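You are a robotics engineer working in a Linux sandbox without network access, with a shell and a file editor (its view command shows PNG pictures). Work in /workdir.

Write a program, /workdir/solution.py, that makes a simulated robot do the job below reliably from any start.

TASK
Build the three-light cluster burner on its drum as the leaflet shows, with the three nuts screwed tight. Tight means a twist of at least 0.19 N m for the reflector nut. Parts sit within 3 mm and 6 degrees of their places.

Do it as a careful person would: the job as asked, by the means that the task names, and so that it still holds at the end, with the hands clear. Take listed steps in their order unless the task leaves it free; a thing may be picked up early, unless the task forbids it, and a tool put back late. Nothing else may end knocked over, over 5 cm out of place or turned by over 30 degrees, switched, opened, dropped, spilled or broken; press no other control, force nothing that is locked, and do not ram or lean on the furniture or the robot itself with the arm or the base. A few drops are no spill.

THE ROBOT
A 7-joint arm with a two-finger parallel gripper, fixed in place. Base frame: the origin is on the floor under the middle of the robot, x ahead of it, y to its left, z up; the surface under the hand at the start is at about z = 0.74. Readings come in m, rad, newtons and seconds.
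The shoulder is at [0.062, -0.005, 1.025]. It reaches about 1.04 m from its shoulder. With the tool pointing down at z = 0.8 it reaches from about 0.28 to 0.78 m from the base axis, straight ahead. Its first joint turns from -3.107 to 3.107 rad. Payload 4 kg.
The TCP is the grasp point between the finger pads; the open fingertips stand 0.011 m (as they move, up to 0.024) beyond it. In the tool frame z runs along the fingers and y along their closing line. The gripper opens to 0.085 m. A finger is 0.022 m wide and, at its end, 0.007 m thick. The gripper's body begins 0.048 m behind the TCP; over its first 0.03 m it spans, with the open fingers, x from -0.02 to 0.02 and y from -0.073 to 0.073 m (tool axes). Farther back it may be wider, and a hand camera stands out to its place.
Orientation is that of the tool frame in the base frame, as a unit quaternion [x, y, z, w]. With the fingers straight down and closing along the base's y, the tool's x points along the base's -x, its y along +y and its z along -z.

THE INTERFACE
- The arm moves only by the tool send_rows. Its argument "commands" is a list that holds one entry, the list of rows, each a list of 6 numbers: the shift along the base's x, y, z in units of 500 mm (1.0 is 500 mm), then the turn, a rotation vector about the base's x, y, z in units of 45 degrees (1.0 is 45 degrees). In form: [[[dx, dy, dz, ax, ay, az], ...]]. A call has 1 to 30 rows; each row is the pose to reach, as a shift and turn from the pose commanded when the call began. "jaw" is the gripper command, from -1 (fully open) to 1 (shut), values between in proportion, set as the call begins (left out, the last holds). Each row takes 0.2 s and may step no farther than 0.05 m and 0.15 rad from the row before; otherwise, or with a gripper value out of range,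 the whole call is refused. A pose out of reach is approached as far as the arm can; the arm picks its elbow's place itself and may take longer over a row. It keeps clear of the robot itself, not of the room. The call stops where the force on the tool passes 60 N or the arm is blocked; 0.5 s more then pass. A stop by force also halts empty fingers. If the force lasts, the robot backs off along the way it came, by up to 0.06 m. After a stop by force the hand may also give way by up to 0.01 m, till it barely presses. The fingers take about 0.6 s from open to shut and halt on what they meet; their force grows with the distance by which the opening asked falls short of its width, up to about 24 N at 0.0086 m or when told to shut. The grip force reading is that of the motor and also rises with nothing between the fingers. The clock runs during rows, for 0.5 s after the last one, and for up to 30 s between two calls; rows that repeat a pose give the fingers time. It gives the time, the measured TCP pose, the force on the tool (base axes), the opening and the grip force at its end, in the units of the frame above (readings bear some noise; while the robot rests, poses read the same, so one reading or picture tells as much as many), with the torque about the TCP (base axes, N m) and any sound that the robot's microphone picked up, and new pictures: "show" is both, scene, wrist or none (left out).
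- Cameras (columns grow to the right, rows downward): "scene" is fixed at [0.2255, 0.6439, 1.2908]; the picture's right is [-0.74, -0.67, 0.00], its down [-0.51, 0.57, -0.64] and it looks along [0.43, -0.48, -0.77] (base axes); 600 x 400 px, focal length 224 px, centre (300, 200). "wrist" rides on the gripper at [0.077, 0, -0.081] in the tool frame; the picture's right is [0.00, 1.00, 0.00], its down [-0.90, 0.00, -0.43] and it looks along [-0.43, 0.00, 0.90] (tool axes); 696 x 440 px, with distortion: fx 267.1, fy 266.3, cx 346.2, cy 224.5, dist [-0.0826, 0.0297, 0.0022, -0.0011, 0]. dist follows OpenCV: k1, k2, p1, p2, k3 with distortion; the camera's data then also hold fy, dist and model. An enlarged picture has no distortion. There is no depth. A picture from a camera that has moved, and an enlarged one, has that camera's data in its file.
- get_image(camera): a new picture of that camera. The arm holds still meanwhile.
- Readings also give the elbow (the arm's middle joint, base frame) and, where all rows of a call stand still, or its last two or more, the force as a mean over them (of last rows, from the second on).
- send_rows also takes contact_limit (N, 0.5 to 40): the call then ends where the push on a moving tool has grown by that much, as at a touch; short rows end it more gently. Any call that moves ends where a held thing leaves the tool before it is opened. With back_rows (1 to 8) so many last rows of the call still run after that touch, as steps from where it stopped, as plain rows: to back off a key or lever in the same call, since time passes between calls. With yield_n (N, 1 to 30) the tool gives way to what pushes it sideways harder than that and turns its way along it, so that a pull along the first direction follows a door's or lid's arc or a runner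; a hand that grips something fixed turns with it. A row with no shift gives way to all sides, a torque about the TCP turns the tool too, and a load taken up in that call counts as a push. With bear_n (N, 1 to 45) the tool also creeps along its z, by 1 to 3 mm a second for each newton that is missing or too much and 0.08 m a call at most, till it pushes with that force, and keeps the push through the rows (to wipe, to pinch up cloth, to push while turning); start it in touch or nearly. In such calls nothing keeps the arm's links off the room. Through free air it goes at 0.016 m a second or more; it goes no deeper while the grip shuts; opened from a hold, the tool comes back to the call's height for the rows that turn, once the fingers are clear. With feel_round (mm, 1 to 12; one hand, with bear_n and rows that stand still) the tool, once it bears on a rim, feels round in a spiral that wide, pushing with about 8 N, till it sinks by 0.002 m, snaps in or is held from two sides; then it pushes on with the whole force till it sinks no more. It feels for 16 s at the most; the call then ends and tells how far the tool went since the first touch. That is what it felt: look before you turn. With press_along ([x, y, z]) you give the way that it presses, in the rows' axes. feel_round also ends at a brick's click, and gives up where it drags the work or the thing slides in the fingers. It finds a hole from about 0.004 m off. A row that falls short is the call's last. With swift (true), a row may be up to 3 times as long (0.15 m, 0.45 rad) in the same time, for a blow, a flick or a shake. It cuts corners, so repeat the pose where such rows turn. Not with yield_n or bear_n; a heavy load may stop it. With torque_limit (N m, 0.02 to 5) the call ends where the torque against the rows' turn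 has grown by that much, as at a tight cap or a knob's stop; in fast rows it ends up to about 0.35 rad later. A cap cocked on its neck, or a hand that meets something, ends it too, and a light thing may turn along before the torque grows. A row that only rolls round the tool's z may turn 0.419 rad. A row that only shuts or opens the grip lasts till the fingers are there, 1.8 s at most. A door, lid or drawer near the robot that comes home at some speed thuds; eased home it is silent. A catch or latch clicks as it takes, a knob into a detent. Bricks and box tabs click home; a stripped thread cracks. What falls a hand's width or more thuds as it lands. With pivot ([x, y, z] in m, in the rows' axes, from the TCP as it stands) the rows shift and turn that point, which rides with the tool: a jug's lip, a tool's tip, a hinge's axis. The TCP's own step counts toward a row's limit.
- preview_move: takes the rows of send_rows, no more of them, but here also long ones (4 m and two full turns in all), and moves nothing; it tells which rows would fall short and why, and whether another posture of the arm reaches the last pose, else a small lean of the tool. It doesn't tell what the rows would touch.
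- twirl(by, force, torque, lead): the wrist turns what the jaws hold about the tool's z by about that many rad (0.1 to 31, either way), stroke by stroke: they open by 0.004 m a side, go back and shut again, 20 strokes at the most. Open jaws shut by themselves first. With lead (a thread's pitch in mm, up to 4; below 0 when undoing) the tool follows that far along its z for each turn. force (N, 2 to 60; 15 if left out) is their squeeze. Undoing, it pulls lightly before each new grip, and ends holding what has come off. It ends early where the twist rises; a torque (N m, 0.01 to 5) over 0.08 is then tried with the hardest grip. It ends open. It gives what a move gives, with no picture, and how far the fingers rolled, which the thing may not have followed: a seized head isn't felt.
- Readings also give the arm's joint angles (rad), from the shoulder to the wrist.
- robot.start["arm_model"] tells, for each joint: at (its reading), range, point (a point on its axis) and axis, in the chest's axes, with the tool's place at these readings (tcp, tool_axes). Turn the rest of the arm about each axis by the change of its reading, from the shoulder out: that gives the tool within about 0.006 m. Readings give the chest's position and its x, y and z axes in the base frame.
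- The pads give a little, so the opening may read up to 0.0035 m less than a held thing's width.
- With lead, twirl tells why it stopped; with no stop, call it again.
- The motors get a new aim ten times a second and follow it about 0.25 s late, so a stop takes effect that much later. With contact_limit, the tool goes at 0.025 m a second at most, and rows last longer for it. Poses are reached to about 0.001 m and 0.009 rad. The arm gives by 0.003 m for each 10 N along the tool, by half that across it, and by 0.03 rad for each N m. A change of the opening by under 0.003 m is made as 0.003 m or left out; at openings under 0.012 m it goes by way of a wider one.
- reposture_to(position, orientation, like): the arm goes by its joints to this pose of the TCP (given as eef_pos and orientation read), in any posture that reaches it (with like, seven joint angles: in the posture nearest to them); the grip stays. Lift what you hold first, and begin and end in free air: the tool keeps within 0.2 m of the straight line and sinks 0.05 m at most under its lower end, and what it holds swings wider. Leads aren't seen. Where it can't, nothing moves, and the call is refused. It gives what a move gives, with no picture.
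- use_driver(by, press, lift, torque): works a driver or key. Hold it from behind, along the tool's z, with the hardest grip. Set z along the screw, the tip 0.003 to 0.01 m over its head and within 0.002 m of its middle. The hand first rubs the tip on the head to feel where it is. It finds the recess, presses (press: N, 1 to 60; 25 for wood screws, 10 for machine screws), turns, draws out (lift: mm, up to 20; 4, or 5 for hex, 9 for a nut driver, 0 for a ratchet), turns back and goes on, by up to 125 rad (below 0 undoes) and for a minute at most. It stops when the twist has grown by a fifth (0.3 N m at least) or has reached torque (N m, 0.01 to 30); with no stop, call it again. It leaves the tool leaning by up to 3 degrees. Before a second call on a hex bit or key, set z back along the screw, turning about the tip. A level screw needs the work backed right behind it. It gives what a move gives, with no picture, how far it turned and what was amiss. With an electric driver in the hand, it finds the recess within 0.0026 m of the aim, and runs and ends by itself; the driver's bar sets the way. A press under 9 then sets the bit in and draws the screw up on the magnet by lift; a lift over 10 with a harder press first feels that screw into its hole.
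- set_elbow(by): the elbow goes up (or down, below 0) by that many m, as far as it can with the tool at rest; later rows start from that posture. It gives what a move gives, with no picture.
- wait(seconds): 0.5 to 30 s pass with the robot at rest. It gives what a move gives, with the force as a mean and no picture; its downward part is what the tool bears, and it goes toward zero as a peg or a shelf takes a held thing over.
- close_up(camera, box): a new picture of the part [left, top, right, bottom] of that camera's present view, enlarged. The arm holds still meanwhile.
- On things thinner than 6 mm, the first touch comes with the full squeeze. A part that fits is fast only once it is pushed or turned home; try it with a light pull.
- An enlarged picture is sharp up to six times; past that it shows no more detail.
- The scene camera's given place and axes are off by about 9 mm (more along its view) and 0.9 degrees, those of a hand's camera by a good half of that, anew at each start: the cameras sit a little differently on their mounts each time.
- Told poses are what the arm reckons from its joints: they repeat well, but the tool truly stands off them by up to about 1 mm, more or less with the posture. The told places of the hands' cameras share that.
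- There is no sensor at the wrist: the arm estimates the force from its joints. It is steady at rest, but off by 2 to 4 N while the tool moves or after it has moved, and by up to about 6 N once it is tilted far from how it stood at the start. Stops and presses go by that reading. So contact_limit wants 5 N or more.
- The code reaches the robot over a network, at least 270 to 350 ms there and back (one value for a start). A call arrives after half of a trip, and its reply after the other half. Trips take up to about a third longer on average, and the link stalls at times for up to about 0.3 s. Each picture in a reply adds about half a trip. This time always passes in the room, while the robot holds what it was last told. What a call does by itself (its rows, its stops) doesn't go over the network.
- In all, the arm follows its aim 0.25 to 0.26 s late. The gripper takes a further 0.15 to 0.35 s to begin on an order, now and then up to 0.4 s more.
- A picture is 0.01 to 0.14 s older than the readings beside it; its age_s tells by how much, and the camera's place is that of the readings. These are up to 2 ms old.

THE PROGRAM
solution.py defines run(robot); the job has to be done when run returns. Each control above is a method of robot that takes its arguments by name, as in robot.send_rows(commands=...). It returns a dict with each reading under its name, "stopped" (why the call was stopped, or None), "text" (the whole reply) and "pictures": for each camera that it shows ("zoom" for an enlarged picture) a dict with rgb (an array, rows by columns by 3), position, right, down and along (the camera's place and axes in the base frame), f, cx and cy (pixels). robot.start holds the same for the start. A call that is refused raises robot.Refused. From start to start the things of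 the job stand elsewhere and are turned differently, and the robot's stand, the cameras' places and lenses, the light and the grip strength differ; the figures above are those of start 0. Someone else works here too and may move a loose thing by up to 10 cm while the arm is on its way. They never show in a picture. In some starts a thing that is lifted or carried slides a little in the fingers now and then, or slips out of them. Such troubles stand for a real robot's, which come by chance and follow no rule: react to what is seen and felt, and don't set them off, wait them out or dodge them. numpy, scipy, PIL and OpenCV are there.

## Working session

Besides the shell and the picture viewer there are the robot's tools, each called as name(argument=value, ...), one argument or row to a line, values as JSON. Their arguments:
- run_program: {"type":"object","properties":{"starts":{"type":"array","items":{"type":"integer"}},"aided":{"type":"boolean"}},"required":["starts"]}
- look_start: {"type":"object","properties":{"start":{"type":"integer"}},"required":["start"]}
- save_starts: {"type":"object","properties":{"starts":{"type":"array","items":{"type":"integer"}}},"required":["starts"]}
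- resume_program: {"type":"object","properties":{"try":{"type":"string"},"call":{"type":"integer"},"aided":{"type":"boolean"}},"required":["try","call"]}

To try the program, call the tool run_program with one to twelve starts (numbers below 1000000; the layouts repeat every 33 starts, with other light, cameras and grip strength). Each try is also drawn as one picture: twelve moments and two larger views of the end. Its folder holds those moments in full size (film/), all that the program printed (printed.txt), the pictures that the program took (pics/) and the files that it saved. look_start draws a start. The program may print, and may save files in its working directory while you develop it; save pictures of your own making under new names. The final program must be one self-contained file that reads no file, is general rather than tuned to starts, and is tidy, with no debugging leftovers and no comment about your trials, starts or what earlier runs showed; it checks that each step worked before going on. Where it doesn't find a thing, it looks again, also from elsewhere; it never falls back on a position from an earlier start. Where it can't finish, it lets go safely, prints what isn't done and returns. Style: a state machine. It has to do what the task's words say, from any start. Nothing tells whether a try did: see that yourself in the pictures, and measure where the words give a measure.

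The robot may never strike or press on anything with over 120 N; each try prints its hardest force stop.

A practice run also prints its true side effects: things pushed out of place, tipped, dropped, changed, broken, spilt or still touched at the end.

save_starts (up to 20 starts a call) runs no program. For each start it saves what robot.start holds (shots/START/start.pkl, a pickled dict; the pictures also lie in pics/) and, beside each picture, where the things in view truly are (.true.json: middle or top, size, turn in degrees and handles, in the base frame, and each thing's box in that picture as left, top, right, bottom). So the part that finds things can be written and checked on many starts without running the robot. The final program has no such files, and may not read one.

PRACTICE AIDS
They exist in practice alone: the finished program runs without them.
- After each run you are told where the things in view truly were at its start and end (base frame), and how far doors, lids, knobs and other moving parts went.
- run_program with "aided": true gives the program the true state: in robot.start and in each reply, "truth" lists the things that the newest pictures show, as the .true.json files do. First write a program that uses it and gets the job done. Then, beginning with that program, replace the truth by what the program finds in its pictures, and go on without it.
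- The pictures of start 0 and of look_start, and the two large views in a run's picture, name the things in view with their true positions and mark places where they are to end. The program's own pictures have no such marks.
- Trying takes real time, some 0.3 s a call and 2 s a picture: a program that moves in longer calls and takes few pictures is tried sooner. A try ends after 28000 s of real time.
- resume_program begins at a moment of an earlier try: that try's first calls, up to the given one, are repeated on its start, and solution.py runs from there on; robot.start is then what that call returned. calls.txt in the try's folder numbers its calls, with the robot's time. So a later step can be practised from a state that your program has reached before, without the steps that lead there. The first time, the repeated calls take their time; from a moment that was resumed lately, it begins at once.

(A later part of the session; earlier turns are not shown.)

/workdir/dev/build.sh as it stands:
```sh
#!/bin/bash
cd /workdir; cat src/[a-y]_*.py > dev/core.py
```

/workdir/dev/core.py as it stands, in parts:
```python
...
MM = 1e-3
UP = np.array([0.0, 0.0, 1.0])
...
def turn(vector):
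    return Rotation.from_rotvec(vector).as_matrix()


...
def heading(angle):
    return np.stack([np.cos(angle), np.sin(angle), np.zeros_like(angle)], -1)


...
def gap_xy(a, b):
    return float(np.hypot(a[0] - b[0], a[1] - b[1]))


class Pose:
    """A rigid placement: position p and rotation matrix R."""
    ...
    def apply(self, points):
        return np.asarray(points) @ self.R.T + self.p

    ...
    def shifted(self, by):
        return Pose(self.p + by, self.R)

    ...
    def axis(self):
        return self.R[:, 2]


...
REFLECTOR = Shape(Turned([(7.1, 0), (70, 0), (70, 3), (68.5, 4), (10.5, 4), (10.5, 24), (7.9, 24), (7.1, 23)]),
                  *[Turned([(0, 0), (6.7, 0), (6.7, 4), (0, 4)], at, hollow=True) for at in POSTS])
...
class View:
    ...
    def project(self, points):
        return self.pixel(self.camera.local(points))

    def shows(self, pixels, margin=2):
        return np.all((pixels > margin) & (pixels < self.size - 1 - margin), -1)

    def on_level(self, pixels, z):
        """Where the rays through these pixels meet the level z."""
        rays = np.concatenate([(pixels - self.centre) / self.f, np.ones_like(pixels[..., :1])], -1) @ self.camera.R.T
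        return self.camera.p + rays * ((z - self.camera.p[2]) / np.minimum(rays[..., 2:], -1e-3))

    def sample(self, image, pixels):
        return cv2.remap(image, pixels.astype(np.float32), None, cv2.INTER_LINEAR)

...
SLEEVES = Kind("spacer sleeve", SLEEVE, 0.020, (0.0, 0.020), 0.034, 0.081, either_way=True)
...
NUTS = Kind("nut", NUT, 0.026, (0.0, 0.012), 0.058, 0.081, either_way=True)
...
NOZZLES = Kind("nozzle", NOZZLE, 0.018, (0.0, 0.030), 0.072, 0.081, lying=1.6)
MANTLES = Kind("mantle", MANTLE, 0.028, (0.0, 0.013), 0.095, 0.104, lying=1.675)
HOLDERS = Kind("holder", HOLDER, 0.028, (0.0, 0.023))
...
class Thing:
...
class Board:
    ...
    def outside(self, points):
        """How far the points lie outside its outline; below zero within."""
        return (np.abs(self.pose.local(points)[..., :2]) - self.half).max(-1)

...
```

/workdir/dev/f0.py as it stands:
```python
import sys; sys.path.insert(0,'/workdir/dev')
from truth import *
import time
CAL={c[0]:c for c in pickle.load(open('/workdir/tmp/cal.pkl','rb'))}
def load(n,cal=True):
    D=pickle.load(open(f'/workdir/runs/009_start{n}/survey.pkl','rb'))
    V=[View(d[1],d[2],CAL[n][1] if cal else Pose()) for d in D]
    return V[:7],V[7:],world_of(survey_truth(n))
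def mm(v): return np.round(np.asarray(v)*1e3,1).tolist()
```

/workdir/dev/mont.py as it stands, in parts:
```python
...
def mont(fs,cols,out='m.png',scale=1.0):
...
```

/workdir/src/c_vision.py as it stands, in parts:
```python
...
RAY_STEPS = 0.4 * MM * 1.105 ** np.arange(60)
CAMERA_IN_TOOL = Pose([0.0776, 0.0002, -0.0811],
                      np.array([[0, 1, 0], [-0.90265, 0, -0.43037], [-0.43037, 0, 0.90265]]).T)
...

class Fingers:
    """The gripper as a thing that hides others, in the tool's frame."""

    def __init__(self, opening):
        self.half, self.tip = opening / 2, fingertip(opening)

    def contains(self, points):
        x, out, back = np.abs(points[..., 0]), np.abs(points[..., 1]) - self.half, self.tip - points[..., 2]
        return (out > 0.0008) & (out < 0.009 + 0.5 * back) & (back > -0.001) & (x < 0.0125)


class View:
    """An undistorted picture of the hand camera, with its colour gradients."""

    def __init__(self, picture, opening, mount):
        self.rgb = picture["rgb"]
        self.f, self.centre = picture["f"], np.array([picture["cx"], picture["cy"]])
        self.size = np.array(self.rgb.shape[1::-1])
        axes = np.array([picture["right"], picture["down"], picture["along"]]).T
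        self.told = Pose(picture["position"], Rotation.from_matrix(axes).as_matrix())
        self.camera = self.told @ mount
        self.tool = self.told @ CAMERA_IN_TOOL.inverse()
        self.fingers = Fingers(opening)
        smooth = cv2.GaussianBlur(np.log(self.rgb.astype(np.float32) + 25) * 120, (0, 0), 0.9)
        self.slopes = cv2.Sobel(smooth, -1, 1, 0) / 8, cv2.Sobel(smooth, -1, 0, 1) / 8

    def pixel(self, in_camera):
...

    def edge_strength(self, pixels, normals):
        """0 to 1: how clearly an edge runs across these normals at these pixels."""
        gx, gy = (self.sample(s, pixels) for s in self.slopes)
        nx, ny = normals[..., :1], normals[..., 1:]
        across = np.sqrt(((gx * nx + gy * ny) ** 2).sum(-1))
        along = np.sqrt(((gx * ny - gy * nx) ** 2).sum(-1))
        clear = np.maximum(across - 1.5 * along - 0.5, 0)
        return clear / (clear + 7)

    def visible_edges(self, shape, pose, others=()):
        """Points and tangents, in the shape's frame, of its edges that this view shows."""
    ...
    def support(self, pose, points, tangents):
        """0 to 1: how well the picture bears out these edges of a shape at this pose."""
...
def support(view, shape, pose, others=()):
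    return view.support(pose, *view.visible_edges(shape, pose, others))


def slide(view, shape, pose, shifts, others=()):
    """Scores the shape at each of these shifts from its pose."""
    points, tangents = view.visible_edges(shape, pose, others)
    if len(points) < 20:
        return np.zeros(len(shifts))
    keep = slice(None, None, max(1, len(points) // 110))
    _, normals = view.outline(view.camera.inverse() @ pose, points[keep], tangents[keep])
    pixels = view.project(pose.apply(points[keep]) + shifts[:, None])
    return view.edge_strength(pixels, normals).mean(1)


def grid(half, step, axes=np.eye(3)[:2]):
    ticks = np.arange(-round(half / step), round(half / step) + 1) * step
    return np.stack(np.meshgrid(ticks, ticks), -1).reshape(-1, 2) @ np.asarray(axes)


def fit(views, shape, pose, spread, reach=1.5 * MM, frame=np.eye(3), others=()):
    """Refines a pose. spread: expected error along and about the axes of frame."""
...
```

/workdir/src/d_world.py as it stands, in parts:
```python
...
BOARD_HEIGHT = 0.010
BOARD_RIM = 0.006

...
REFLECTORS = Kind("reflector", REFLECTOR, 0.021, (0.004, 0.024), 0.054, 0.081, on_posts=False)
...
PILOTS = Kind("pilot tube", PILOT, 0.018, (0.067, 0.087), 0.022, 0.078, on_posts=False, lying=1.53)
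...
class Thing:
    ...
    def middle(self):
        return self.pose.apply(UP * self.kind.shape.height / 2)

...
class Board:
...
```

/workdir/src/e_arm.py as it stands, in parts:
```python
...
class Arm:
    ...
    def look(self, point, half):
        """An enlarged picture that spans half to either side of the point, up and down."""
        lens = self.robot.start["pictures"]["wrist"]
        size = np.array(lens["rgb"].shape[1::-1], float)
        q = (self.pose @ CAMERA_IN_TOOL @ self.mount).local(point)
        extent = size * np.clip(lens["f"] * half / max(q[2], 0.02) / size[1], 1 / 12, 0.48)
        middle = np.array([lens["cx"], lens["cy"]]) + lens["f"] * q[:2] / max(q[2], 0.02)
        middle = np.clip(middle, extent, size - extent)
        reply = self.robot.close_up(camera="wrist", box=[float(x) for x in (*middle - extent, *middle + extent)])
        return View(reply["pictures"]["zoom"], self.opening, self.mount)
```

View /workdir/tmp/m.png

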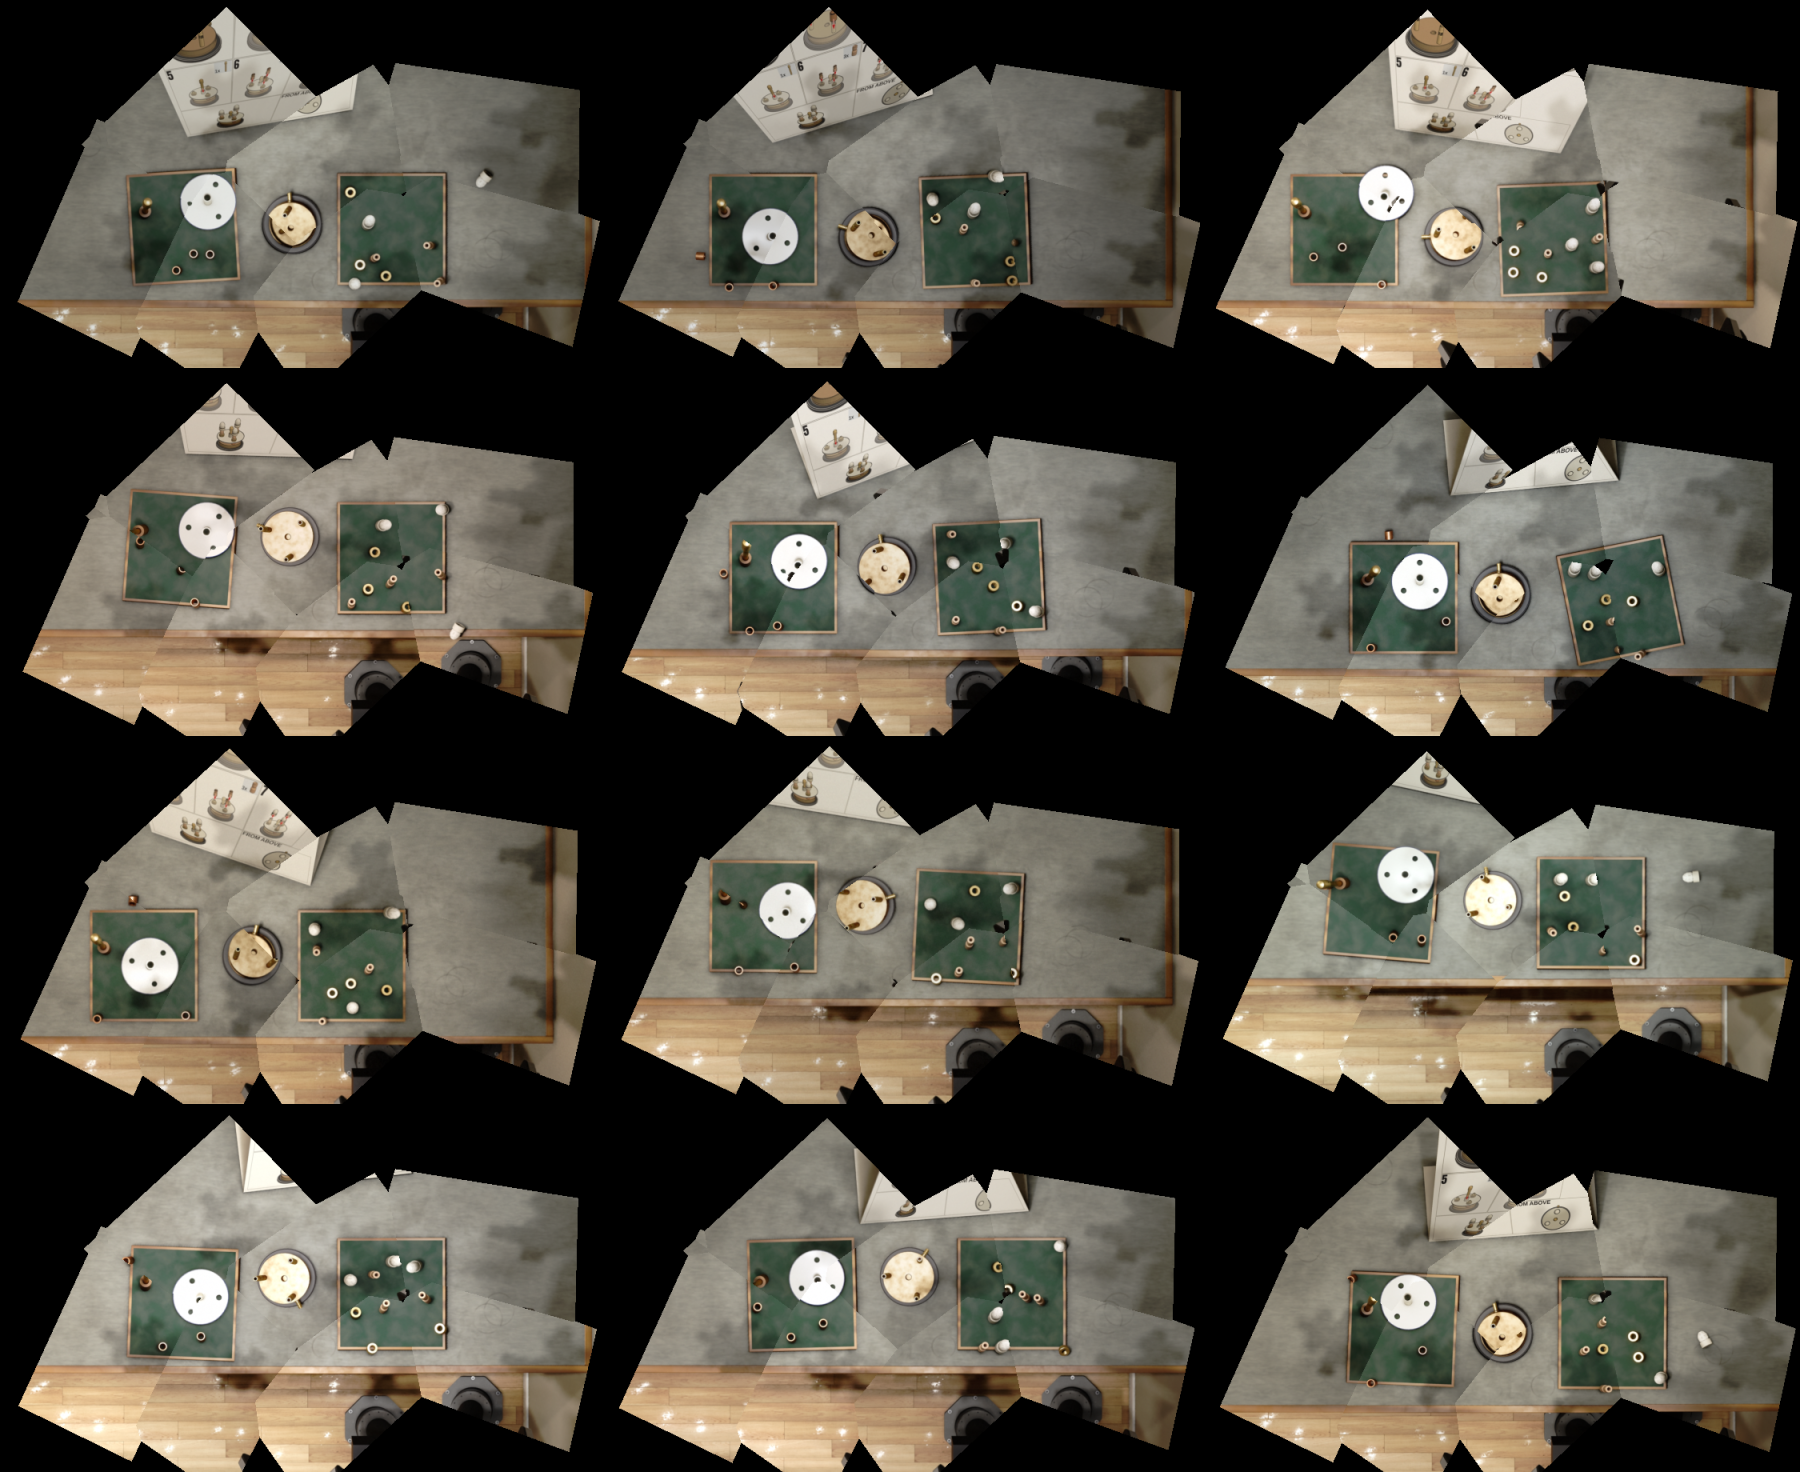

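```bash
cd /workdir && cat > src/h_find.py <<'E'
# ---------------------------------------------------------------- finding things

CELL = 0.002
PLAN_CORNER = np.array([0.0, -0.5])
PLAN_CELLS = (520, 820)


def plan_view(views, z):
    """The table from above, as colours at the level z; each cell from the view that has it nearest its middle."""
    cells = np.stack(np.meshgrid(*map(np.arange, PLAN_CELLS), indexing="ij"), -1) * CELL + PLAN_CORNER
    points = np.dstack([cells, np.full(PLAN_CELLS, z)])
    colours, best = np.zeros(points.shape, np.float32), np.zeros(PLAN_CELLS)
    for view in views:
        pixels = view.project(points)
        inside = np.minimum(pixels, view.size - 1 - pixels).min(-1)
        better = inside > best
        colours[better] = view.sample(cv2.GaussianBlur(view.rgb, (0, 0), 1.2), pixels)[better]
        best[better] = inside[better]
    return colours


def bright_discs(views, z, radius):
    """Places at the level z that look most like a light disc of this radius, the best first."""
    red = plan_view(views, z)[..., 0]
    light = cv2.GaussianBlur(np.log(red + 25), (0, 0), 1.5)
    slopes = np.array(np.gradient(light)) * cv2.erode(np.float32(red > 0), np.ones((9, 9)))
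    slopes /= np.hypot(*slopes) + 0.03
    reach = int(radius / CELL) + 6
    offsets = np.mgrid[-reach:reach + 1, -reach:reach + 1] * CELL
    r = np.hypot(*offsets) + 1e-9
    ring = np.exp(-0.5 * ((r - radius) / 0.003) ** 2)
    match = sum(cv2.filter2D(s, -1, -o / r * ring / ring.sum()) for s, o in zip(slopes, offsets))
    peaks = np.argwhere((match == cv2.dilate(match, np.ones((31, 31)))) & (match > 0.2))
    return [(np.r_[cell * CELL + PLAN_CORNER, z],match[tuple(cell)]) for cell in sorted(peaks, key=lambda c: -match[tuple(c)])[:3]]


def find_boards(views, table):
    colours = plan_view(views, table + BOARD_HEIGHT)
    green = np.uint8(colours[..., 1] > 1.13 * colours[..., 0] + 1)
    green = cv2.morphologyEx(green, cv2.MORPH_OPEN, np.ones((3, 3)))
    boards = []
    for outline in cv2.findContours(green, cv2.RETR_EXTERNAL, cv2.CHAIN_APPROX_NONE)[0]:
        if cv2.contourArea(outline) * CELL ** 2 > 0.015:
            centre, size, angle = cv2.minAreaRect(np.ascontiguousarray(outline[..., ::-1]))
            pose = Pose(np.r_[np.array(centre) * CELL + PLAN_CORNER, table + BOARD_HEIGHT], turn(np.radians(angle) * UP))
            boards.append(Board(pose, np.array(size) * CELL / 2 + BOARD_RIM))
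    return boards


def busy_spots(view, level):
    """Pixels where edges run in all directions, as they do on a small part and not along a rim."""
    scale = view.f / np.linalg.norm(view.on_level(view.centre, level) - view.camera.p)
    gx, gy = view.slopes
    power = (gx ** 2 + gy ** 2).sum(-1)
    weight = power / (power + 100) / (power + 1e-6)
    xx, yy, xy = (cv2.GaussianBlur((a * b).sum(-1) * weight, (0, 0), 0.007 * scale) for a, b in ((gx, gx), (gy, gy), (gx, gy)))
    busy = ((xx + yy) / 2 - np.hypot((xx - yy) / 2, xy)) * scale / 1500
    window = np.ones((2 * int(0.009 * scale) + 1,) * 2)
    peaks = np.argwhere((busy == cv2.dilate(busy, window)) & (busy > 0.02))
    return [p[::-1].astype(float) for p in sorted(peaks, key=lambda p: -busy[tuple(p)])], busy
E
sed -i 's/^BOARD_RIM = 0.006$/BOARD_RIM = 0.008/' src/d_world.py
dev/build.sh
cat > dev/f1.py <<'E'
from f0 import *
ims=[]
for n in CAL:
    S,_,W=load(n,False); t=time.time()
    d=bright_discs(S,0.774,0.059); t1=time.time()-t
    S,_,W=load(n)
    r=bright_discs(S,0.754,0.07); B=find_boards(S,0.74)
    rt=[x for x in W.loose if x.kind is REFLECTORS][0]
    print(n,'drum',[(mm((x-W.drum.p)[:2]),round(s,2)) for x,s in d],'refl',[(mm((x-rt.pose.p)[:2]),round(s,2)) for x,s in r],'%.1f'%t1)
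    vals=[];tot=0
    for v in S:
        sp,busy=busy_spots(v,0.76); tot+=len(sp)
        for t in W.loose:
            u=v.project(t.middle)
            if v.shows(u,25) and t.kind not in (REFLECTORS,PILOTS):
                P=v.on_level(np.array(sp),t.middle[2]); i=np.argmin(np.linalg.norm(P-t.middle,axis=1))
                vals.append((busy[int(sp[i][1]),int(sp[i][0])],gap_xy(P[i],t.middle),t.kind.name))
    print('    spots',tot,'min busy %.3f %s'%(min(vals)[0],min(vals)[2]),'max off',sorted([(round(v[1]*1e3),v[2]) for v in vals])[-3:])
    if n in (1,9,11):
      for v in (S[0],S[1],S[3]):
        sp,busy=busy_spots(v,0.76); im=v.rgb[:,:,::-1].copy()
        for p in sp: cv2.circle(im,tuple(map(int,p)),3,(255,0,255),-1); cv2.putText(im,'%d'%(busy[int(p[1]),int(p[0])]*100),tuple(map(int,p+4)),0,0.5,(255,255,0),1)
        ims.append(im)
mont(ims,3,'/workdir/tmp/m.png',0.8)
E
cd dev && python f1.py | sed 's/np.float..//g'
```

```text
0 drum [([-5.5, -3.8], (0.72)), ([36.5, 200.2], (0.46)), ([-151.5, -145.8], (0.26))] refl [([2.0, 1.0], (0.75)), ([-54.0, -211.0], (0.34)), ([-104.0, -671.0], (0.23))] 0.3
    spots 174 min busy 0.099 mantle max off [(10, 'mantle'), (11, 'mantle'), (14, 'mantle')]
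1 drum [([-7.9, 0.3], (0.7)), ([-5.9, 258.3], (0.5)), ([126.1, -73.7], (0.21))] refl [([0.0, 2.0], (0.84)), ([-2.0, -244.0], (0.36)), ([312.0, -26.0], (0.23))] 0.2
    spots 210 min busy 0.138 mantle max off [(10, 'spacer sleeve'), (15, 'mantle'), (27, 'mantle')]
9 drum [([0.8, 0.5], (0.54)), ([128.8, 160.5], (0.44)), ([-169.2, -743.5], (0.23))] refl [([0.0, 1.0], (0.68)), ([-110.0, -171.0], (0.31)), ([-72.0, -483.0], (0.24))] 0.2
    spots 226 min busy 0.114 mantle max off [(10, 'mantle'), (12, 'mantle'), (14, 'mantle')]
11 drum [([3.3, 0.3], (0.65)), ([27.3, 212.3], (0.42)), ([-236.7, -367.7], (0.32))] refl [([1.0, 1.0], (0.78)), ([-267.0, -563.0], (0.23)), ([-19.0, -149.0], (0.23))] 0.2
    spots 214 min busy 0.148 mantle max off [(11, 'mantle'), (11, 'mantle'), (17, 'mantle')]
13 drum [([6.4, 5.6], (0.66)), ([28.4, 227.6], (0.47)), ([-297.6, -106.4], (0.27))] refl [([1.0, 0.0], (0.8)), ([-11.0, -220.0], (0.31)), ([-325.0, -322.0], (0.23))] 0.2
    spots 219 min busy 0.117 mantle max off [(8, 'nut'), (11, 'mantle'), (13, 'mantle')]
22 drum [([-8.5, 11.1], (0.42)), ([13.5, 203.1], (0.39)), ([167.5, 177.1], (0.23))] refl [([-1.0, 0.0], (0.81)), ([-31.0, -204.0], (0.38)), ([-165.0, -680.0], (0.21))] 0.2
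    spots 230 min busy 0.110 mantle max off [(9, 'mantle'), (9, 'spacer sleeve'), (12, 'mantle')]
24 drum [([2.4, 0.2], (0.67)), ([-25.6, 258.2], (0.55)), ([-111.6, 84.2], (0.28))] refl [([0.0, -1.0], (0.84)), ([26.0, -257.0], (0.27)), ([-8.0, -459.0], (0.24))] 0.3
    spots 266 min busy 0.103 mantle max off [(9, 'spacer sleeve'), (10, 'mantle'), (18, 'mantle')]
26 drum [([1.0, 1.7], (0.61)), ([-5.0, 193.7], (0.51)), ([-29.0, -682.3], (0.28))] refl [([0.0, 0.0], (0.79)), ([12.0, -194.0], (0.3)), ([-264.0, -770.0], (0.22))] 0.2
    spots 289 min busy 0.119 mantle max off [(8, 'nut'), (10, 'mantle'), (12, 'mantle')]
27 drum [([4.4, 1.6], (0.63)), ([54.4, 221.6], (0.42)), ([-303.6, -132.4], (0.28))] refl [([-2.0, 2.0], (0.79)), ([-378.0, -332.0], (0.28)), ([-216.0, 34.0], (0.25))] 0.3
    spots 229 min busy 0.084 mantle max off [(11, 'mantle'), (12, 'spacer sleeve'), (14, 'mantle')]
28 drum [([-2.1, 0.4], (0.64)), ([-34.1, 216.4], (0.42)), ([-68.1, 212.4], (0.38))] refl [([1.0, 1.0], (0.78)), ([181.0, 39.0], (0.21)), ([-193.0, -361.0], (0.21))] 0.3
    spots 211 min busy 0.129 mantle max off [(10, 'mantle'), (11, 'mantle'), (11, 'mantle')]
30 drum [([0.9, -4.0], (0.71)), ([10.9, 234.0], (0.47)), ([-231.1, -322.0], (0.3))] refl [([3.0, 0.0], (0.82)), ([-307.0, -782.0], (0.28)), ([-237.0, -550.0], (0.22))] 0.2
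    spots 215 min busy 0.150 mantle max off [(13, 'mantle'), (18, 'mantle'), (29, 'mantle')]
31 drum [([1.4, 1.9], (0.71)), ([61.4, 231.9], (0.44)), ([81.4, 305.9], (0.27))] refl [([0.0, 1.0], (0.77)), ([-78.0, -237.0], (0.34)), ([-112.0, -681.0], (0.25))] 0.2
    spots 197 min busy 0.094 mantle max off [(7, 'nut'), (15, 'mantle'), (16, 'mantle')]
```

View /workdir/tmp/m.png

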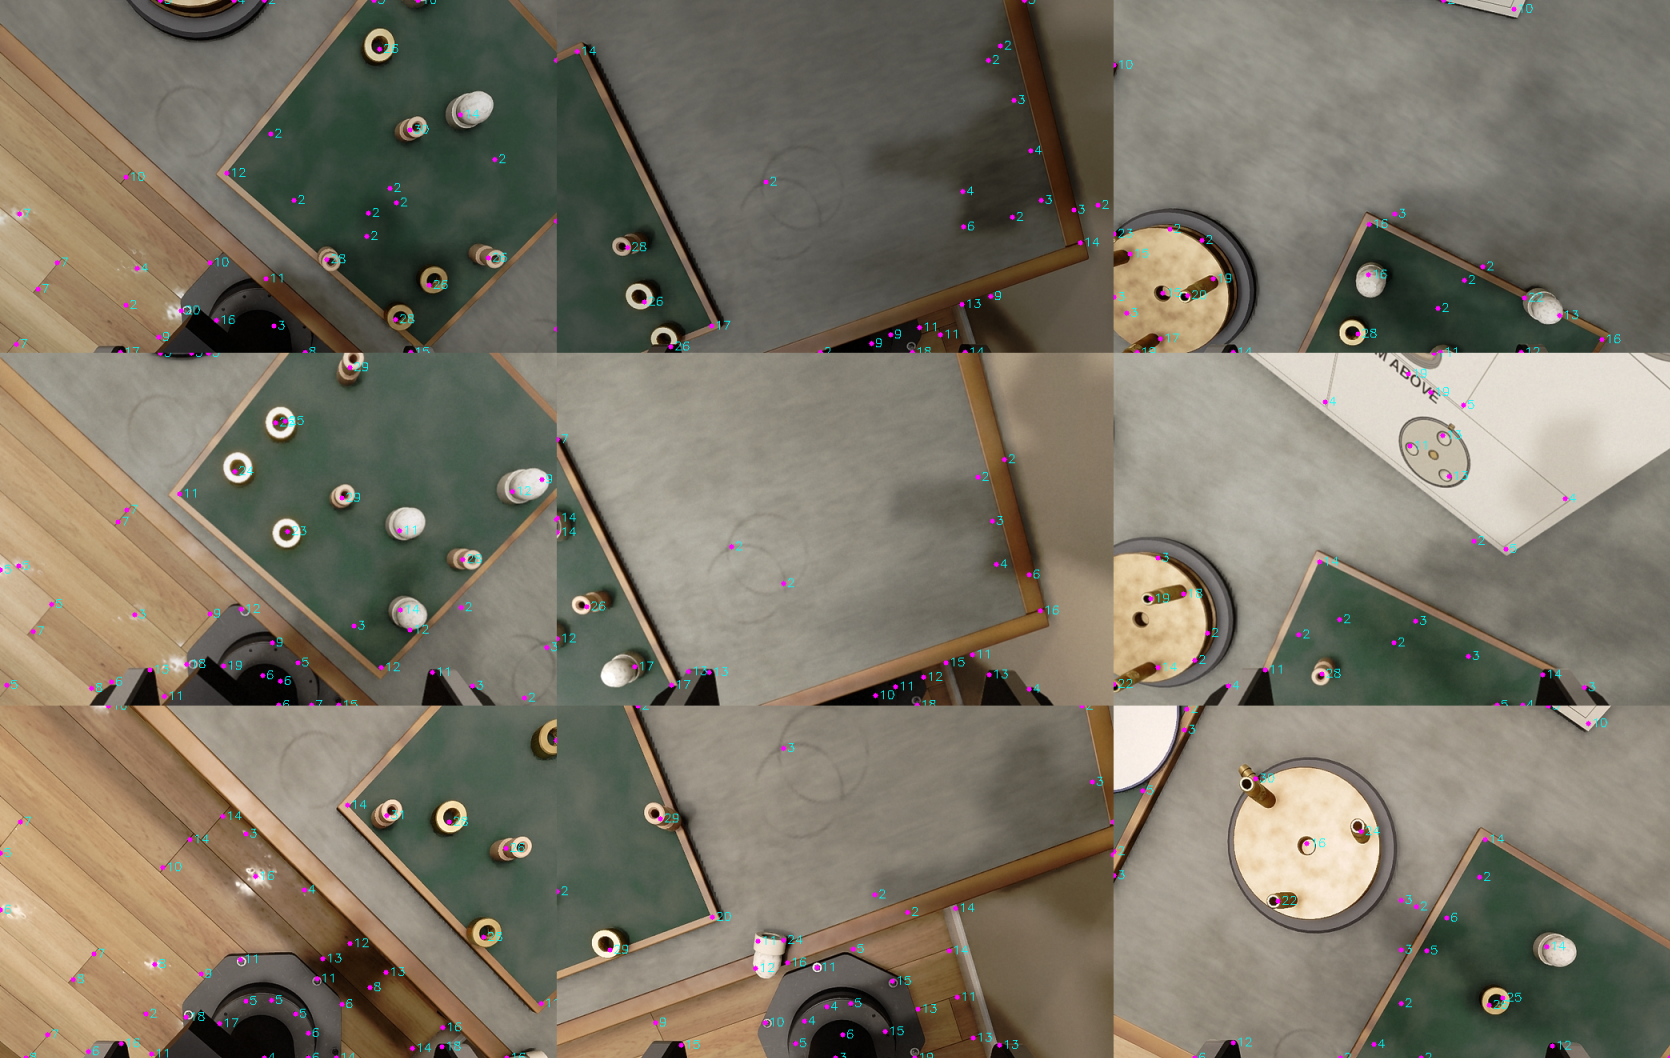

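```bash
cd /workdir && python - <<'E'
s=open('src/c_vision.py').read()
s=s.replace('''    def __init__(self, picture, opening, mount):
        self.rgb = picture["rgb"]
''','''    def __init__(self, picture, opening, mount, distance):
        self.rgb = picture["rgb"]
        self.scale = picture["f"] / distance
''')
s=s.replace('''    def edge_strength(self, pixels, normals):
        """0 to 1: how clearly an edge runs across these normals at these pixels."""
        gx, gy = (self.sample(s, pixels) for s in self.slopes)
        nx, ny = normals[..., :1], normals[..., 1:]
        across = np.sqrt(((gx * nx + gy * ny) ** 2).sum(-1))
        along = np.sqrt(((gx * ny - gy * nx) ** 2).sum(-1))
        clear = np.maximum(across - 1.5 * along - 0.5, 0)
        return clear / (clear + 7)
''','''    def edge_strength(self, pixels, normals):
        return clarity(*np.moveaxis(self.sample(self.tensor, pixels), -1, 0), normals[..., 0], normals[..., 1])

    @functools.cached_property
    def responses(self):
        """The edge strength near every pixel, for each of the DIRECTIONS."""
        near = np.ones((2 * int(0.4 * MM * self.scale) + 1,) * 2)
        maps = [clarity(*cv2.split(self.tensor), float(x), float(y)) for x, y in DIRECTIONS]
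        return np.stack([np.pad(cv2.dilate(m, near)[1:-1, 1:-1], 1) for m in maps])
''')
s=s.replace('''        self.slopes = cv2.Sobel(smooth, -1, 1, 0) / 8, cv2.Sobel(smooth, -1, 0, 1) / 8
''','''        gx, gy = cv2.Sobel(smooth, -1, 1, 0) / 8, cv2.Sobel(smooth, -1, 0, 1) / 8
        self.tensor = np.dstack([(gx * gx).sum(-1), (gx * gy).sum(-1), (gy * gy).sum(-1)])
''')
s=s.replace('''class Fingers:''','''def clarity(xx, xy, yy, nx, ny):
    """0 to 1: how clearly an edge runs across the normal (nx, ny), given the products of the colour slopes."""
    across = np.maximum(xx * nx * nx + 2 * xy * nx * ny + yy * ny * ny, 0)
    clear = np.maximum(np.sqrt(across) - 1.5 * np.sqrt(np.maximum(xx + yy - across, 0)) - 0.5, 0)
    return clear / (clear + 7)


class Fingers:''')
s=s.replace('''CAMERA_IN_TOOL =''','''DIRECTIONS = heading(np.arange(12) * np.pi / 12)[:, :2]
CAMERA_IN_TOOL =''',1)
s=s.replace('''    pixels = view.project(pose.apply(points[keep]) + shifts[:, None])
    return view.edge_strength(pixels, normals).mean(1)
''','''    middle = pose.apply(points.mean(0))
    pixels = view.project(pose.apply(points[keep])) + (view.project(middle + shifts) - view.project(middle))[:, None]
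    u, v = np.moveaxis(np.clip(pixels + 0.5, 0, view.size - 1).astype(int), -1, 0)
    return view.responses[np.abs(normals @ DIRECTIONS.T).argmax(1), v, u].mean(1)
''')
open('src/c_vision.py','w').write(s)
s=open('src/e_arm.py').read()
s=s.replace('self.opening, self.mount)','self.opening, self.mount, max(q[2], 0.02))')
open('src/e_arm.py','w').write(s)
s=open('src/h_find.py').read()
i=s.index('def busy_spots')
s=s[:i]+'''def busy_spots(view):
    """Pixels where edges run in all directions, as they do on a small part and not along a rim; the busiest first."""
    power = view.tensor[..., :1] + view.tensor[..., 2:]
    xx, xy, yy = cv2.split(cv2.GaussianBlur(view.tensor / (power + 100), (0, 0), 0.007 * view.scale))
    busy = ((xx + yy) / 2 - np.hypot((xx - yy) / 2, xy)) * view.scale / 1500
    peaks = np.argwhere((busy == cv2.dilate(busy, np.ones((2 * int(0.007 * view.scale) + 1,) * 2))) & (busy > 0.07))
    return [p[::-1].astype(float) for p in sorted(peaks, key=lambda p: -busy[tuple(p)])]


def tipped(yaw, tilt):
    return turn(yaw * UP) @ turn([0, tilt, 0])


def resting_ways(world, kind, point, lying):
    """The (rotation, level) in which a part could rest near the point: standing, lying or across a board's edge."""
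    ways = [np.eye(3)]
    if lying:
        ways = [tipped(yaw, kind.lying) for yaw in np.radians(np.arange(0, 180 if kind.either_way else 360, 15))]
    edges = [b for b in world.boards if abs(b.outside(point)) < 0.02]
    levels = world.table + BOARD_HEIGHT * np.array([0, 1]) if edges else [world.level(point)]
    found = list(itertools.product(ways, levels))
    for board in edges if lying else []:
        local = board.pose.local(point)[:2]
        for k in np.flatnonzero(np.abs(local) > board.half - 0.02):
            out = board.pose.R[:, k] * np.sign(local[k])
            tilts = (25, 42, 60) if kind.either_way else (-110, -70, 70, 110)
            found += [(tipped(np.arctan2(out[1], out[0]), np.radians(t)), world.table) for t in tilts]
    return found


def rested(view, shape, pose, level):
    """The pose, moved along the camera's ray until the shape touches the level."""
    r, h = shape.bodies[0].outline.T
    lowest = pose.p[2] + (h * pose.axis[2] - r * np.hypot(*pose.axis[:2])).min()
    ray = pose.apply(UP * shape.height / 2) - view.camera.p
    return pose.shifted(ray * (level - lowest) / ray[2])


def identify(view, world, pixel, kinds, lying, others=()):
    """What could be at this pixel, the likeliest first."""
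    shifts = grid(0.016, 0.9 * MM)
    point = view.on_level(pixel, world.table + 0.02)
    guesses = []
    for kind in kinds:
        height = kind.shape.height
        for (R, level), anchor in itertools.product(resting_ways(world, kind, point, lying),
                                                    [height / 2] if height < 0.05 else [0.014, height - 0.012]):
            thing = Thing(kind, Pose(point - anchor * R[:, 2], R))
            thing.pose = rested(view, kind.shape, thing.pose, level)
            at = thing.pose.apply(anchor * UP)
            thing.pose = thing.pose.shifted(view.on_level(pixel, at[2]) - at)
            scores = slide(view, thing.shape, thing.pose, shifts, others)
            thing.pose, thing.score = thing.pose.shifted(shifts[np.argmax(scores)]), scores.max()
            guesses.append((thing, level))
    guesses.sort(key=lambda g: -g[0].score)
    for thing, level in guesses[:40]:
        thing.coarse=thing.score
        thing.pose, thing.score = refine(view, thing, level, others)
    return sorted((g[0] for g in guesses[:40]), key=lambda t: -t.score)


def refine(view, thing, level, others=()):
    shape, pose = thing.shape, thing.pose
    frame = turn(np.arctan2(pose.axis[1], pose.axis[0]) * UP)
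    for reach in (2 * MM, 1 * MM):
        if thing.upright:
            spread = [reach, reach, 0, 0, 0, 0.05 * (shape is REFLECTOR)]
        else:
            spread = [reach, reach, 0, 0, 0.02 if abs(pose.axis[2]) < 0.15 else 0.15, 0.12]
        pose = rested(view, thing.kind.shape, fit([view], shape, pose, spread, reach, frame, others), level)
    return pose, support(view, shape, pose, others)
'''
open('src/h_find.py','w').write(s)
s=open('dev/f0.py').read()
s=s.replace("V=[View(d[1],d[2],CAL[n][1] if cal else Pose()) for d in D]","V=[View(d[1],d[2],CAL[n][1] if cal else Pose(),0.36 if i<7 else 0.23) for i,d in enumerate(D)]")
open('dev/f0.py','w').write(s)
E
dev/build.sh
cat > dev/f2.py <<'E'
from f0 import *
import multiprocessing as mp
cv2.setNumThreads(1)
K=(SLEEVES,NUTS,NOZZLES,MANTLES,PILOTS)
def one(n):
    S,_,W=load(n); W.boards=find_boards(S,0.74); out=[]; t0=time.time()
    for vi,v in enumerate(S):
        for p in busy_spots(v):
            if not v.shows(p,0.02*v.scale): continue
            P=v.on_level(p,0.76)
            if gap_xy(P,W.drum.p)<0.1: continue
            true=None
            for t in W.loose:
                if t.kind is HOLDERS: continue
                line=t.pose.apply(np.linspace(0,t.kind.shape.height,10)[:,None]*UP)
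                if np.linalg.norm(v.project(line)-p,axis=1).min()<(t.kind.shape.radius+0.005)*v.scale: true=t
            if true and true.kind is REFLECTORS: continue
            H=identify(v,W,p,K,False)
            H=H+identify(v,W,p,K,True)[:40]
            def L(t):
                pts,_=v.visible_edges(t.shape,t.pose); return len(pts)
            rows=[(t.kind.name,t.upright,t.score,t.coarse,L(t),bool(true and true.kind is t.kind and np.linalg.norm(true.middle-t.middle)<0.006 and abs(true.pose.axis@t.pose.axis)>0.95), t.middle, t.pose.axis) for t in H]
            out.append((n,vi,p,true and (true.kind.name,true.upright,true.middle),rows))
    print(n,time.time()-t0,len(out),flush=True)
    return out
if __name__=='__main__':
    with mp.Pool(2) as P: R=sum(P.map(one,[1,11,30,24,9,27]),[])
    pickle.dump(R,open('/workdir/tmp/f2.pkl','wb'))
E
cd dev && OMP_NUM_THREADS=1 OPENBLAS_NUM_THREADS=1 python f2.py
```

```text
1 106.53428196907043 77
11 128.4216182231903 96
30 105.61845231056213 74
24 106.05433750152588 76
9 105.68250131607056 80
27 97.04273772239685 73
```

```bash
cd /workdir/dev && cat > f3.py <<'E'
from f0 import *
R=pickle.load(open('/workdir/tmp/f2.pkl','rb'))
from collections import defaultdict
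good=defaultdict(list); bad=defaultdict(list); fp=defaultdict(list)
for n,vi,p,true,rows in R:
    if true:
        g=[r for r in rows if r[5]]; b=[r for r in rows if not r[5]]
        if not g: print('no good',n,vi,p,true[0],true[1],max(rows,key=lambda r:r[2])[:5]); continue
        g=max(g,key=lambda r:r[2]); b=max(b,key=lambda r:r[2])
        good[true[0],true[1]].append(round(g[2],2)); 
        if b[2]>g[2]-0.06: print('close',n,vi,p,true[0],true[1],'%.2f %.2f %d'%g[2:5],'vs',b[0],b[1],'%.2f %.2f %d'%b[2:5],mm(b[6]-true[2]))
    else:
        for k in {r[:2] for r in rows}:
            b=max((r for r in rows if r[:2]==k),key=lambda r:r[2]); fp[k].append((round(b[2],2),n,vi,p.tolist()))
for k,v in good.items(): print('good',k,sorted(v)[:8],np.median(v),len(v))
for k,v in fp.items(): print('fp',k,[x[0] for x in sorted(v)[::-1][:10]],sorted(v)[-1])
E
python f3.py | sed 's/np.True_/T/g; s/np.False_/F/g'
```

```text
close 1 0 [493. 398.] nut True 0.79 0.76 189 vs nut True 0.79 0.74 189 [-0.7, -4.0, -10.0]
close 1 0 [409. 324.] nozzle True 0.81 0.74 213 vs nozzle True 0.81 0.73 213 [-0.3, -1.6, -10.0]
no good 1 2 [115. 393.] mantle True ('nut', F, 0.541180506717033, np.float32(0.40505627), 158)
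close 1 2 [ 92. 410.] mantle True 0.65 0.54 129 vs mantle True 0.64 0.53 129 [-2.8, 6.8, -10.0]
no good 1 3 [513. 372.] mantle True ('mantle', T, 0.6118770840156877, np.float32(0.47806343), 125)
close 1 3 [557. 394.] mantle True 0.78 0.69 125 vs mantle True 0.76 0.66 125 [-0.9, -4.0, -10.0]
close 1 5 [434. 220.] pilot tube True 0.67 0.59 214 vs mantle True 0.78 0.67 99 [1.1, 1.8, -27.0]
close 1 5 [270. 215.] spacer sleeve False 0.68 0.54 169 vs spacer sleeve False 0.69 0.60 166 [-0.4, -0.3, 0.5]
close 1 5 [206. 326.] spacer sleeve True 0.80 0.74 194 vs spacer sleeve True 0.79 0.75 194 [-3.6, 1.6, -10.0]
close 1 5 [451. 198.] pilot tube True 0.67 0.60 214 vs mantle True 0.78 0.68 99 [1.1, 1.8, -27.0]
close 1 5 [259. 186.] spacer sleeve False 0.68 0.40 169 vs spacer sleeve False 0.69 0.57 165 [-0.4, -0.3, 0.5]
close 1 6 [222. 121.] spacer sleeve True 0.82 0.77 194 vs spacer sleeve True 0.82 0.74 194 [-1.7, 3.9, -10.0]
close 11 0 [483. 137.] nozzle True 0.85 0.82 207 vs nozzle True 0.85 0.79 207 [3.0, -0.4, -10.0]
close 11 0 [604. 289.] nut True 0.82 0.74 193 vs nut True 0.82 0.59 191 [2.7, -3.9, -9.6]
close 11 1 [ 66. 305.] nut True 0.81 0.74 194 vs nut True 0.82 0.57 193 [1.2, 7.3, -9.5]
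close 11 1 [128. 140.] nozzle True 0.78 0.75 210 vs nozzle True 0.78 0.71 210 [3.3, 4.6, -10.0]
close 11 1 [ 89. 299.] nut True 0.81 0.76 194 vs nut True 0.82 0.59 193 [1.1, 7.3, -9.5]
no good 11 1 [288. 321.] mantle False ('mantle', F, 0.625570460911767, np.float32(0.5645289), 206)
no good 11 1 [247. 328.] mantle False ('mantle', F, 0.6268056320306191, np.float32(0.52091503), 206)
no good 11 1 [250. 293.] mantle False ('mantle', F, 0.6255916255146365, np.float32(0.37311924), 206)
close 11 2 [235. 233.] mantle True 0.59 0.57 94 vs mantle True 0.62 0.63 94 [0.0, -3.4, -10.0]
close 11 2 [235. 270.] mantle True 0.63 0.59 94 vs mantle True 0.68 0.60 94 [0.2, -0.1, -10.0]
close 11 4 [ 41. 138.] pilot tube True 0.77 0.73 222 vs pilot tube True 0.77 0.73 223 [-0.8, 6.1, -10.0]
close 11 4 [ 69. 150.] pilot tube True 0.77 0.71 222 vs pilot tube True 0.77 0.67 223 [-0.8, 6.1, -10.0]
close 11 6 [435.  93.] spacer sleeve True 0.81 0.75 194 vs spacer sleeve True 0.81 0.72 194 [2.9, 1.8, -10.0]
close 11 6 [429.  74.] spacer sleeve True 0.81 0.71 194 vs spacer sleeve True 0.81 0.72 194 [2.9, 1.8, -10.0]
close 30 0 [543. 237.] nozzle True 0.78 0.73 209 vs nozzle True 0.78 0.70 209 [3.0, -3.4, -10.0]
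close 30 0 [609. 298.] mantle True 0.70 0.57 126 vs mantle True 0.72 0.58 126 [4.7, -7.2, -10.0]
close 30 1 [273. 250.] nut False 0.42 0.39 192 vs nut False 0.67 0.47 174 [-4.3, -1.2, -5.1]
no good 30 1 [ 87. 314.] mantle True ('spacer sleeve', F, 0.4739497622504864, np.float32(0.46568668), 165)
close 30 1 [262. 237.] nut False 0.42 0.39 192 vs nut False 0.66 0.47 184 [-4.3, -1.1, -4.9]
close 30 2 [305. 229.] mantle True 0.57 0.59 95 vs pilot tube False 0.54 0.46 182 [-38.9, -12.1, -11.8]
close 30 2 [301. 268.] mantle True 0.57 0.48 95 vs nut False 0.68 0.48 137 [-30.4, -11.1, -16.6]
close 30 4 [ 42. 332.] spacer sleeve True 0.73 0.67 194 vs spacer sleeve True 0.76 0.69 194 [-3.9, 3.5, -10.0]
close 30 4 [ 74. 260.] pilot tube True 0.71 0.66 221 vs pilot tube True 0.70 0.66 221 [-2.4, 3.2, -10.0]
close 30 4 [102. 256.] pilot tube True 0.71 0.63 221 vs pilot tube True 0.70 0.58 221 [-2.4, 3.2, -10.0]
close 30 5 [525. 294.] spacer sleeve True 0.82 0.81 194 vs spacer sleeve True 0.82 0.80 194 [3.5, -1.6, -10.0]
close 24 0 [286. 205.] nozzle True 0.72 0.68 207 vs nozzle True 0.73 0.67 207 [-0.3, 1.0, -10.0]
close 24 0 [445. 171.] nut True 0.88 0.85 192 vs mantle True 0.84 0.81 92 [-0.1, -1.4, 14.0]
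close 24 0 [373. 150.] nut True 0.89 0.86 192 vs mantle True 0.88 0.83 94 [1.1, -0.2, 14.0]
no good 24 2 [109. 391.] mantle True ('spacer sleeve', F, 0.521801375399517, np.float32(0.38376045), 164)
close 24 2 [ 86. 410.] mantle True 0.60 0.51 131 vs mantle True 0.60 0.48 131 [-4.1, 6.9, -10.0]
no good 24 2 [ 50. 409.] mantle True ('mantle', T, 0.5132114060035765, np.float32(0.46952146), 135)
no good 24 3 [509. 354.] mantle True ('nut', F, 0.5028866966794672, np.float32(0.43803844), 157)
close 24 3 [559. 377.] mantle True 0.70 0.54 125 vs mantle True 0.66 0.51 125 [-1.8, -4.1, -10.0]
close 24 3 [529. 373.] mantle True 0.70 0.60 125 vs mantle True 0.66 0.56 125 [-1.8, -4.1, -10.0]
close 24 4 [ 72. 174.] spacer sleeve False 0.63 0.44 156 vs spacer sleeve False 0.61 0.45 165 [1.5, -6.6, 10.1]
close 24 5 [181. 214.] spacer sleeve True 0.78 0.73 193 vs spacer sleeve True 0.79 0.73 193 [-2.5, 2.5, -10.0]
close 24 5 [600. 161.] spacer sleeve False 0.73 0.31 177 vs spacer sleeve False 0.71 0.60 177 [-6.4, -1.0, 10.1]
close 24 5 [416. 142.] pilot tube True 0.67 0.62 218 vs mantle True 0.61 0.55 116 [0.1, -0.6, -27.0]
close 24 5 [429. 104.] pilot tube True 0.67 0.42 218 vs mantle True 0.61 0.55 116 [0.1, -0.6, -27.0]
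close 24 6 [265. 140.] spacer sleeve True 0.78 0.75 195 vs spacer sleeve True 0.79 0.63 193 [0.8, 2.1, -8.8]
close 9 0 [300. 137.] nut True 0.87 0.82 192 vs mantle True 0.82 0.72 93 [-0.6, 0.6, 14.0]
close 9 0 [512. 345.] mantle True 0.81 0.71 118 vs mantle True 0.80 0.69 118 [0.1, -3.3, -10.0]
close 9 5 [431. 109.] pilot tube True 0.69 0.62 220 vs pilot tube True 0.68 0.60 220 [2.3, 1.0, -10.0]
close 9 6 [257. 141.] spacer sleeve True 0.77 0.71 195 vs spacer sleeve False 0.77 0.58 193 [0.6, 1.6, -8.6]
close 27 1 [139. 215.] nut True 0.81 0.78 190 vs nut False 0.84 0.49 191 [2.6, 3.5, -6.7]
close 27 1 [106.  97.] nozzle True 0.74 0.68 213 vs nozzle True 0.73 0.67 213 [3.7, 3.8, -10.0]
close 27 1 [135. 197.] nut True 0.81 0.77 190 vs nut False 0.88 0.79 184 [1.9, 4.4, -5.7]
close 27 1 [125. 111.] nozzle True 0.74 0.67 213 vs nozzle True 0.73 0.62 213 [3.7, 3.8, -10.0]
no good 27 2 [418. 208.] mantle False ('mantle', F, 0.5050361953843607, np.float32(0.31342041), 162)
close 27 2 [423. 235.] mantle False 0.20 0.19 164 vs mantle False 0.50 0.30 162 [0.1, -0.1, 0.5]
no good 27 2 [379. 232.] mantle False ('mantle', T, 0.6730038440487881, np.float32(0.5543453), 97)
close 27 4 [127. 103.] pilot tube True 0.68 0.52 221 vs pilot tube True 0.67 0.51 221 [-0.4, 5.0, -10.0]
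no good 27 4 [ 98. 128.] spacer sleeve True ('pilot tube', T, 0.6774215525390284, np.float32(0.5483018), 221)
close 27 4 [90. 93.] pilot tube True 0.68 0.61 221 vs pilot tube True 0.67 0.62 221 [-0.4, 5.0, -10.0]
good ('nozzle', T) [0.72, 0.74, 0.74, 0.75, 0.75, 0.76, 0.77, 0.78] 0.79 20
good ('nut', T) [0.76, 0.78, 0.79, 0.8, 0.8, 0.81, 0.81, 0.81] 0.84 36
good ('mantle', T) [0.57, 0.57, 0.57, 0.59, 0.6, 0.63, 0.65, 0.65] 0.78 32
good ('pilot tube', T) [0.67, 0.67, 0.67, 0.67, 0.68, 0.68, 0.68, 0.69] 0.69 18
good ('spacer sleeve', F) [0.63, 0.63, 0.68, 0.68, 0.73] 0.68 5
good ('spacer sleeve', T) [0.73, 0.77, 0.78, 0.78, 0.8, 0.81, 0.81, 0.81] 0.82 25
good ('nut', F) [0.42, 0.42] 0.42 2
good ('mantle', F) [0.2] 0.2 1
fp ('mantle', T) [0.68, 0.67, 0.58, 0.54, 0.53, 0.52, 0.47, 0.46, 0.45, 0.44] (0.68, 27, 1, [173.0, 221.0])
fp ('pilot tube', T) [0.67, 0.46, 0.46, 0.44, 0.4, 0.39, 0.38, 0.38, 0.38, 0.38] (0.67, 24, 5, [382.0, 123.0])
fp ('nut', T) [0.87, 0.81, 0.46, 0.44, 0.42, 0.42, 0.39, 0.37, 0.36, 0.36] (0.87, 27, 3, [484.0, 249.0])
fp ('nozzle', T) [0.56, 0.53, 0.51, 0.47, 0.44, 0.44, 0.42, 0.41, 0.4, 0.4] (0.56, 27, 1, [173.0, 221.0])
fp ('spacer sleeve', T) [0.76, 0.61, 0.58, 0.44, 0.42, 0.42, 0.42, 0.42, 0.41, 0.41] (0.76, 27, 5, [666.0, 152.0])
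fp ('mantle', F) [0.63, 0.61, 0.6, 0.6, 0.59, 0.59, 0.57, 0.57, 0.56, 0.56] (0.63, 9, 6, [574.0, 406.0])
fp ('pilot tube', F) [0.75, 0.64, 0.61, 0.6, 0.59, 0.59, 0.56, 0.56, 0.56, 0.55] (0.75, 1, 2, [192.0, 378.0])
fp ('nut', F) [0.69, 0.68, 0.65, 0.64, 0.64, 0.64, 0.64, 0.64, 0.63, 0.62] (0.69, 9, 4, [658.0, 76.0])
fp ('nozzle', F) [0.6, 0.59, 0.59, 0.54, 0.54, 0.54, 0.54, 0.53, 0.53, 0.52] (0.6, 1, 4, [488.0, 75.0])
fp ('spacer sleeve', F) [0.67, 0.67, 0.67, 0.66, 0.65, 0.64, 0.63, 0.63, 0.63, 0.62] (0.67, 30, 0, [473.0, 321.0])
```

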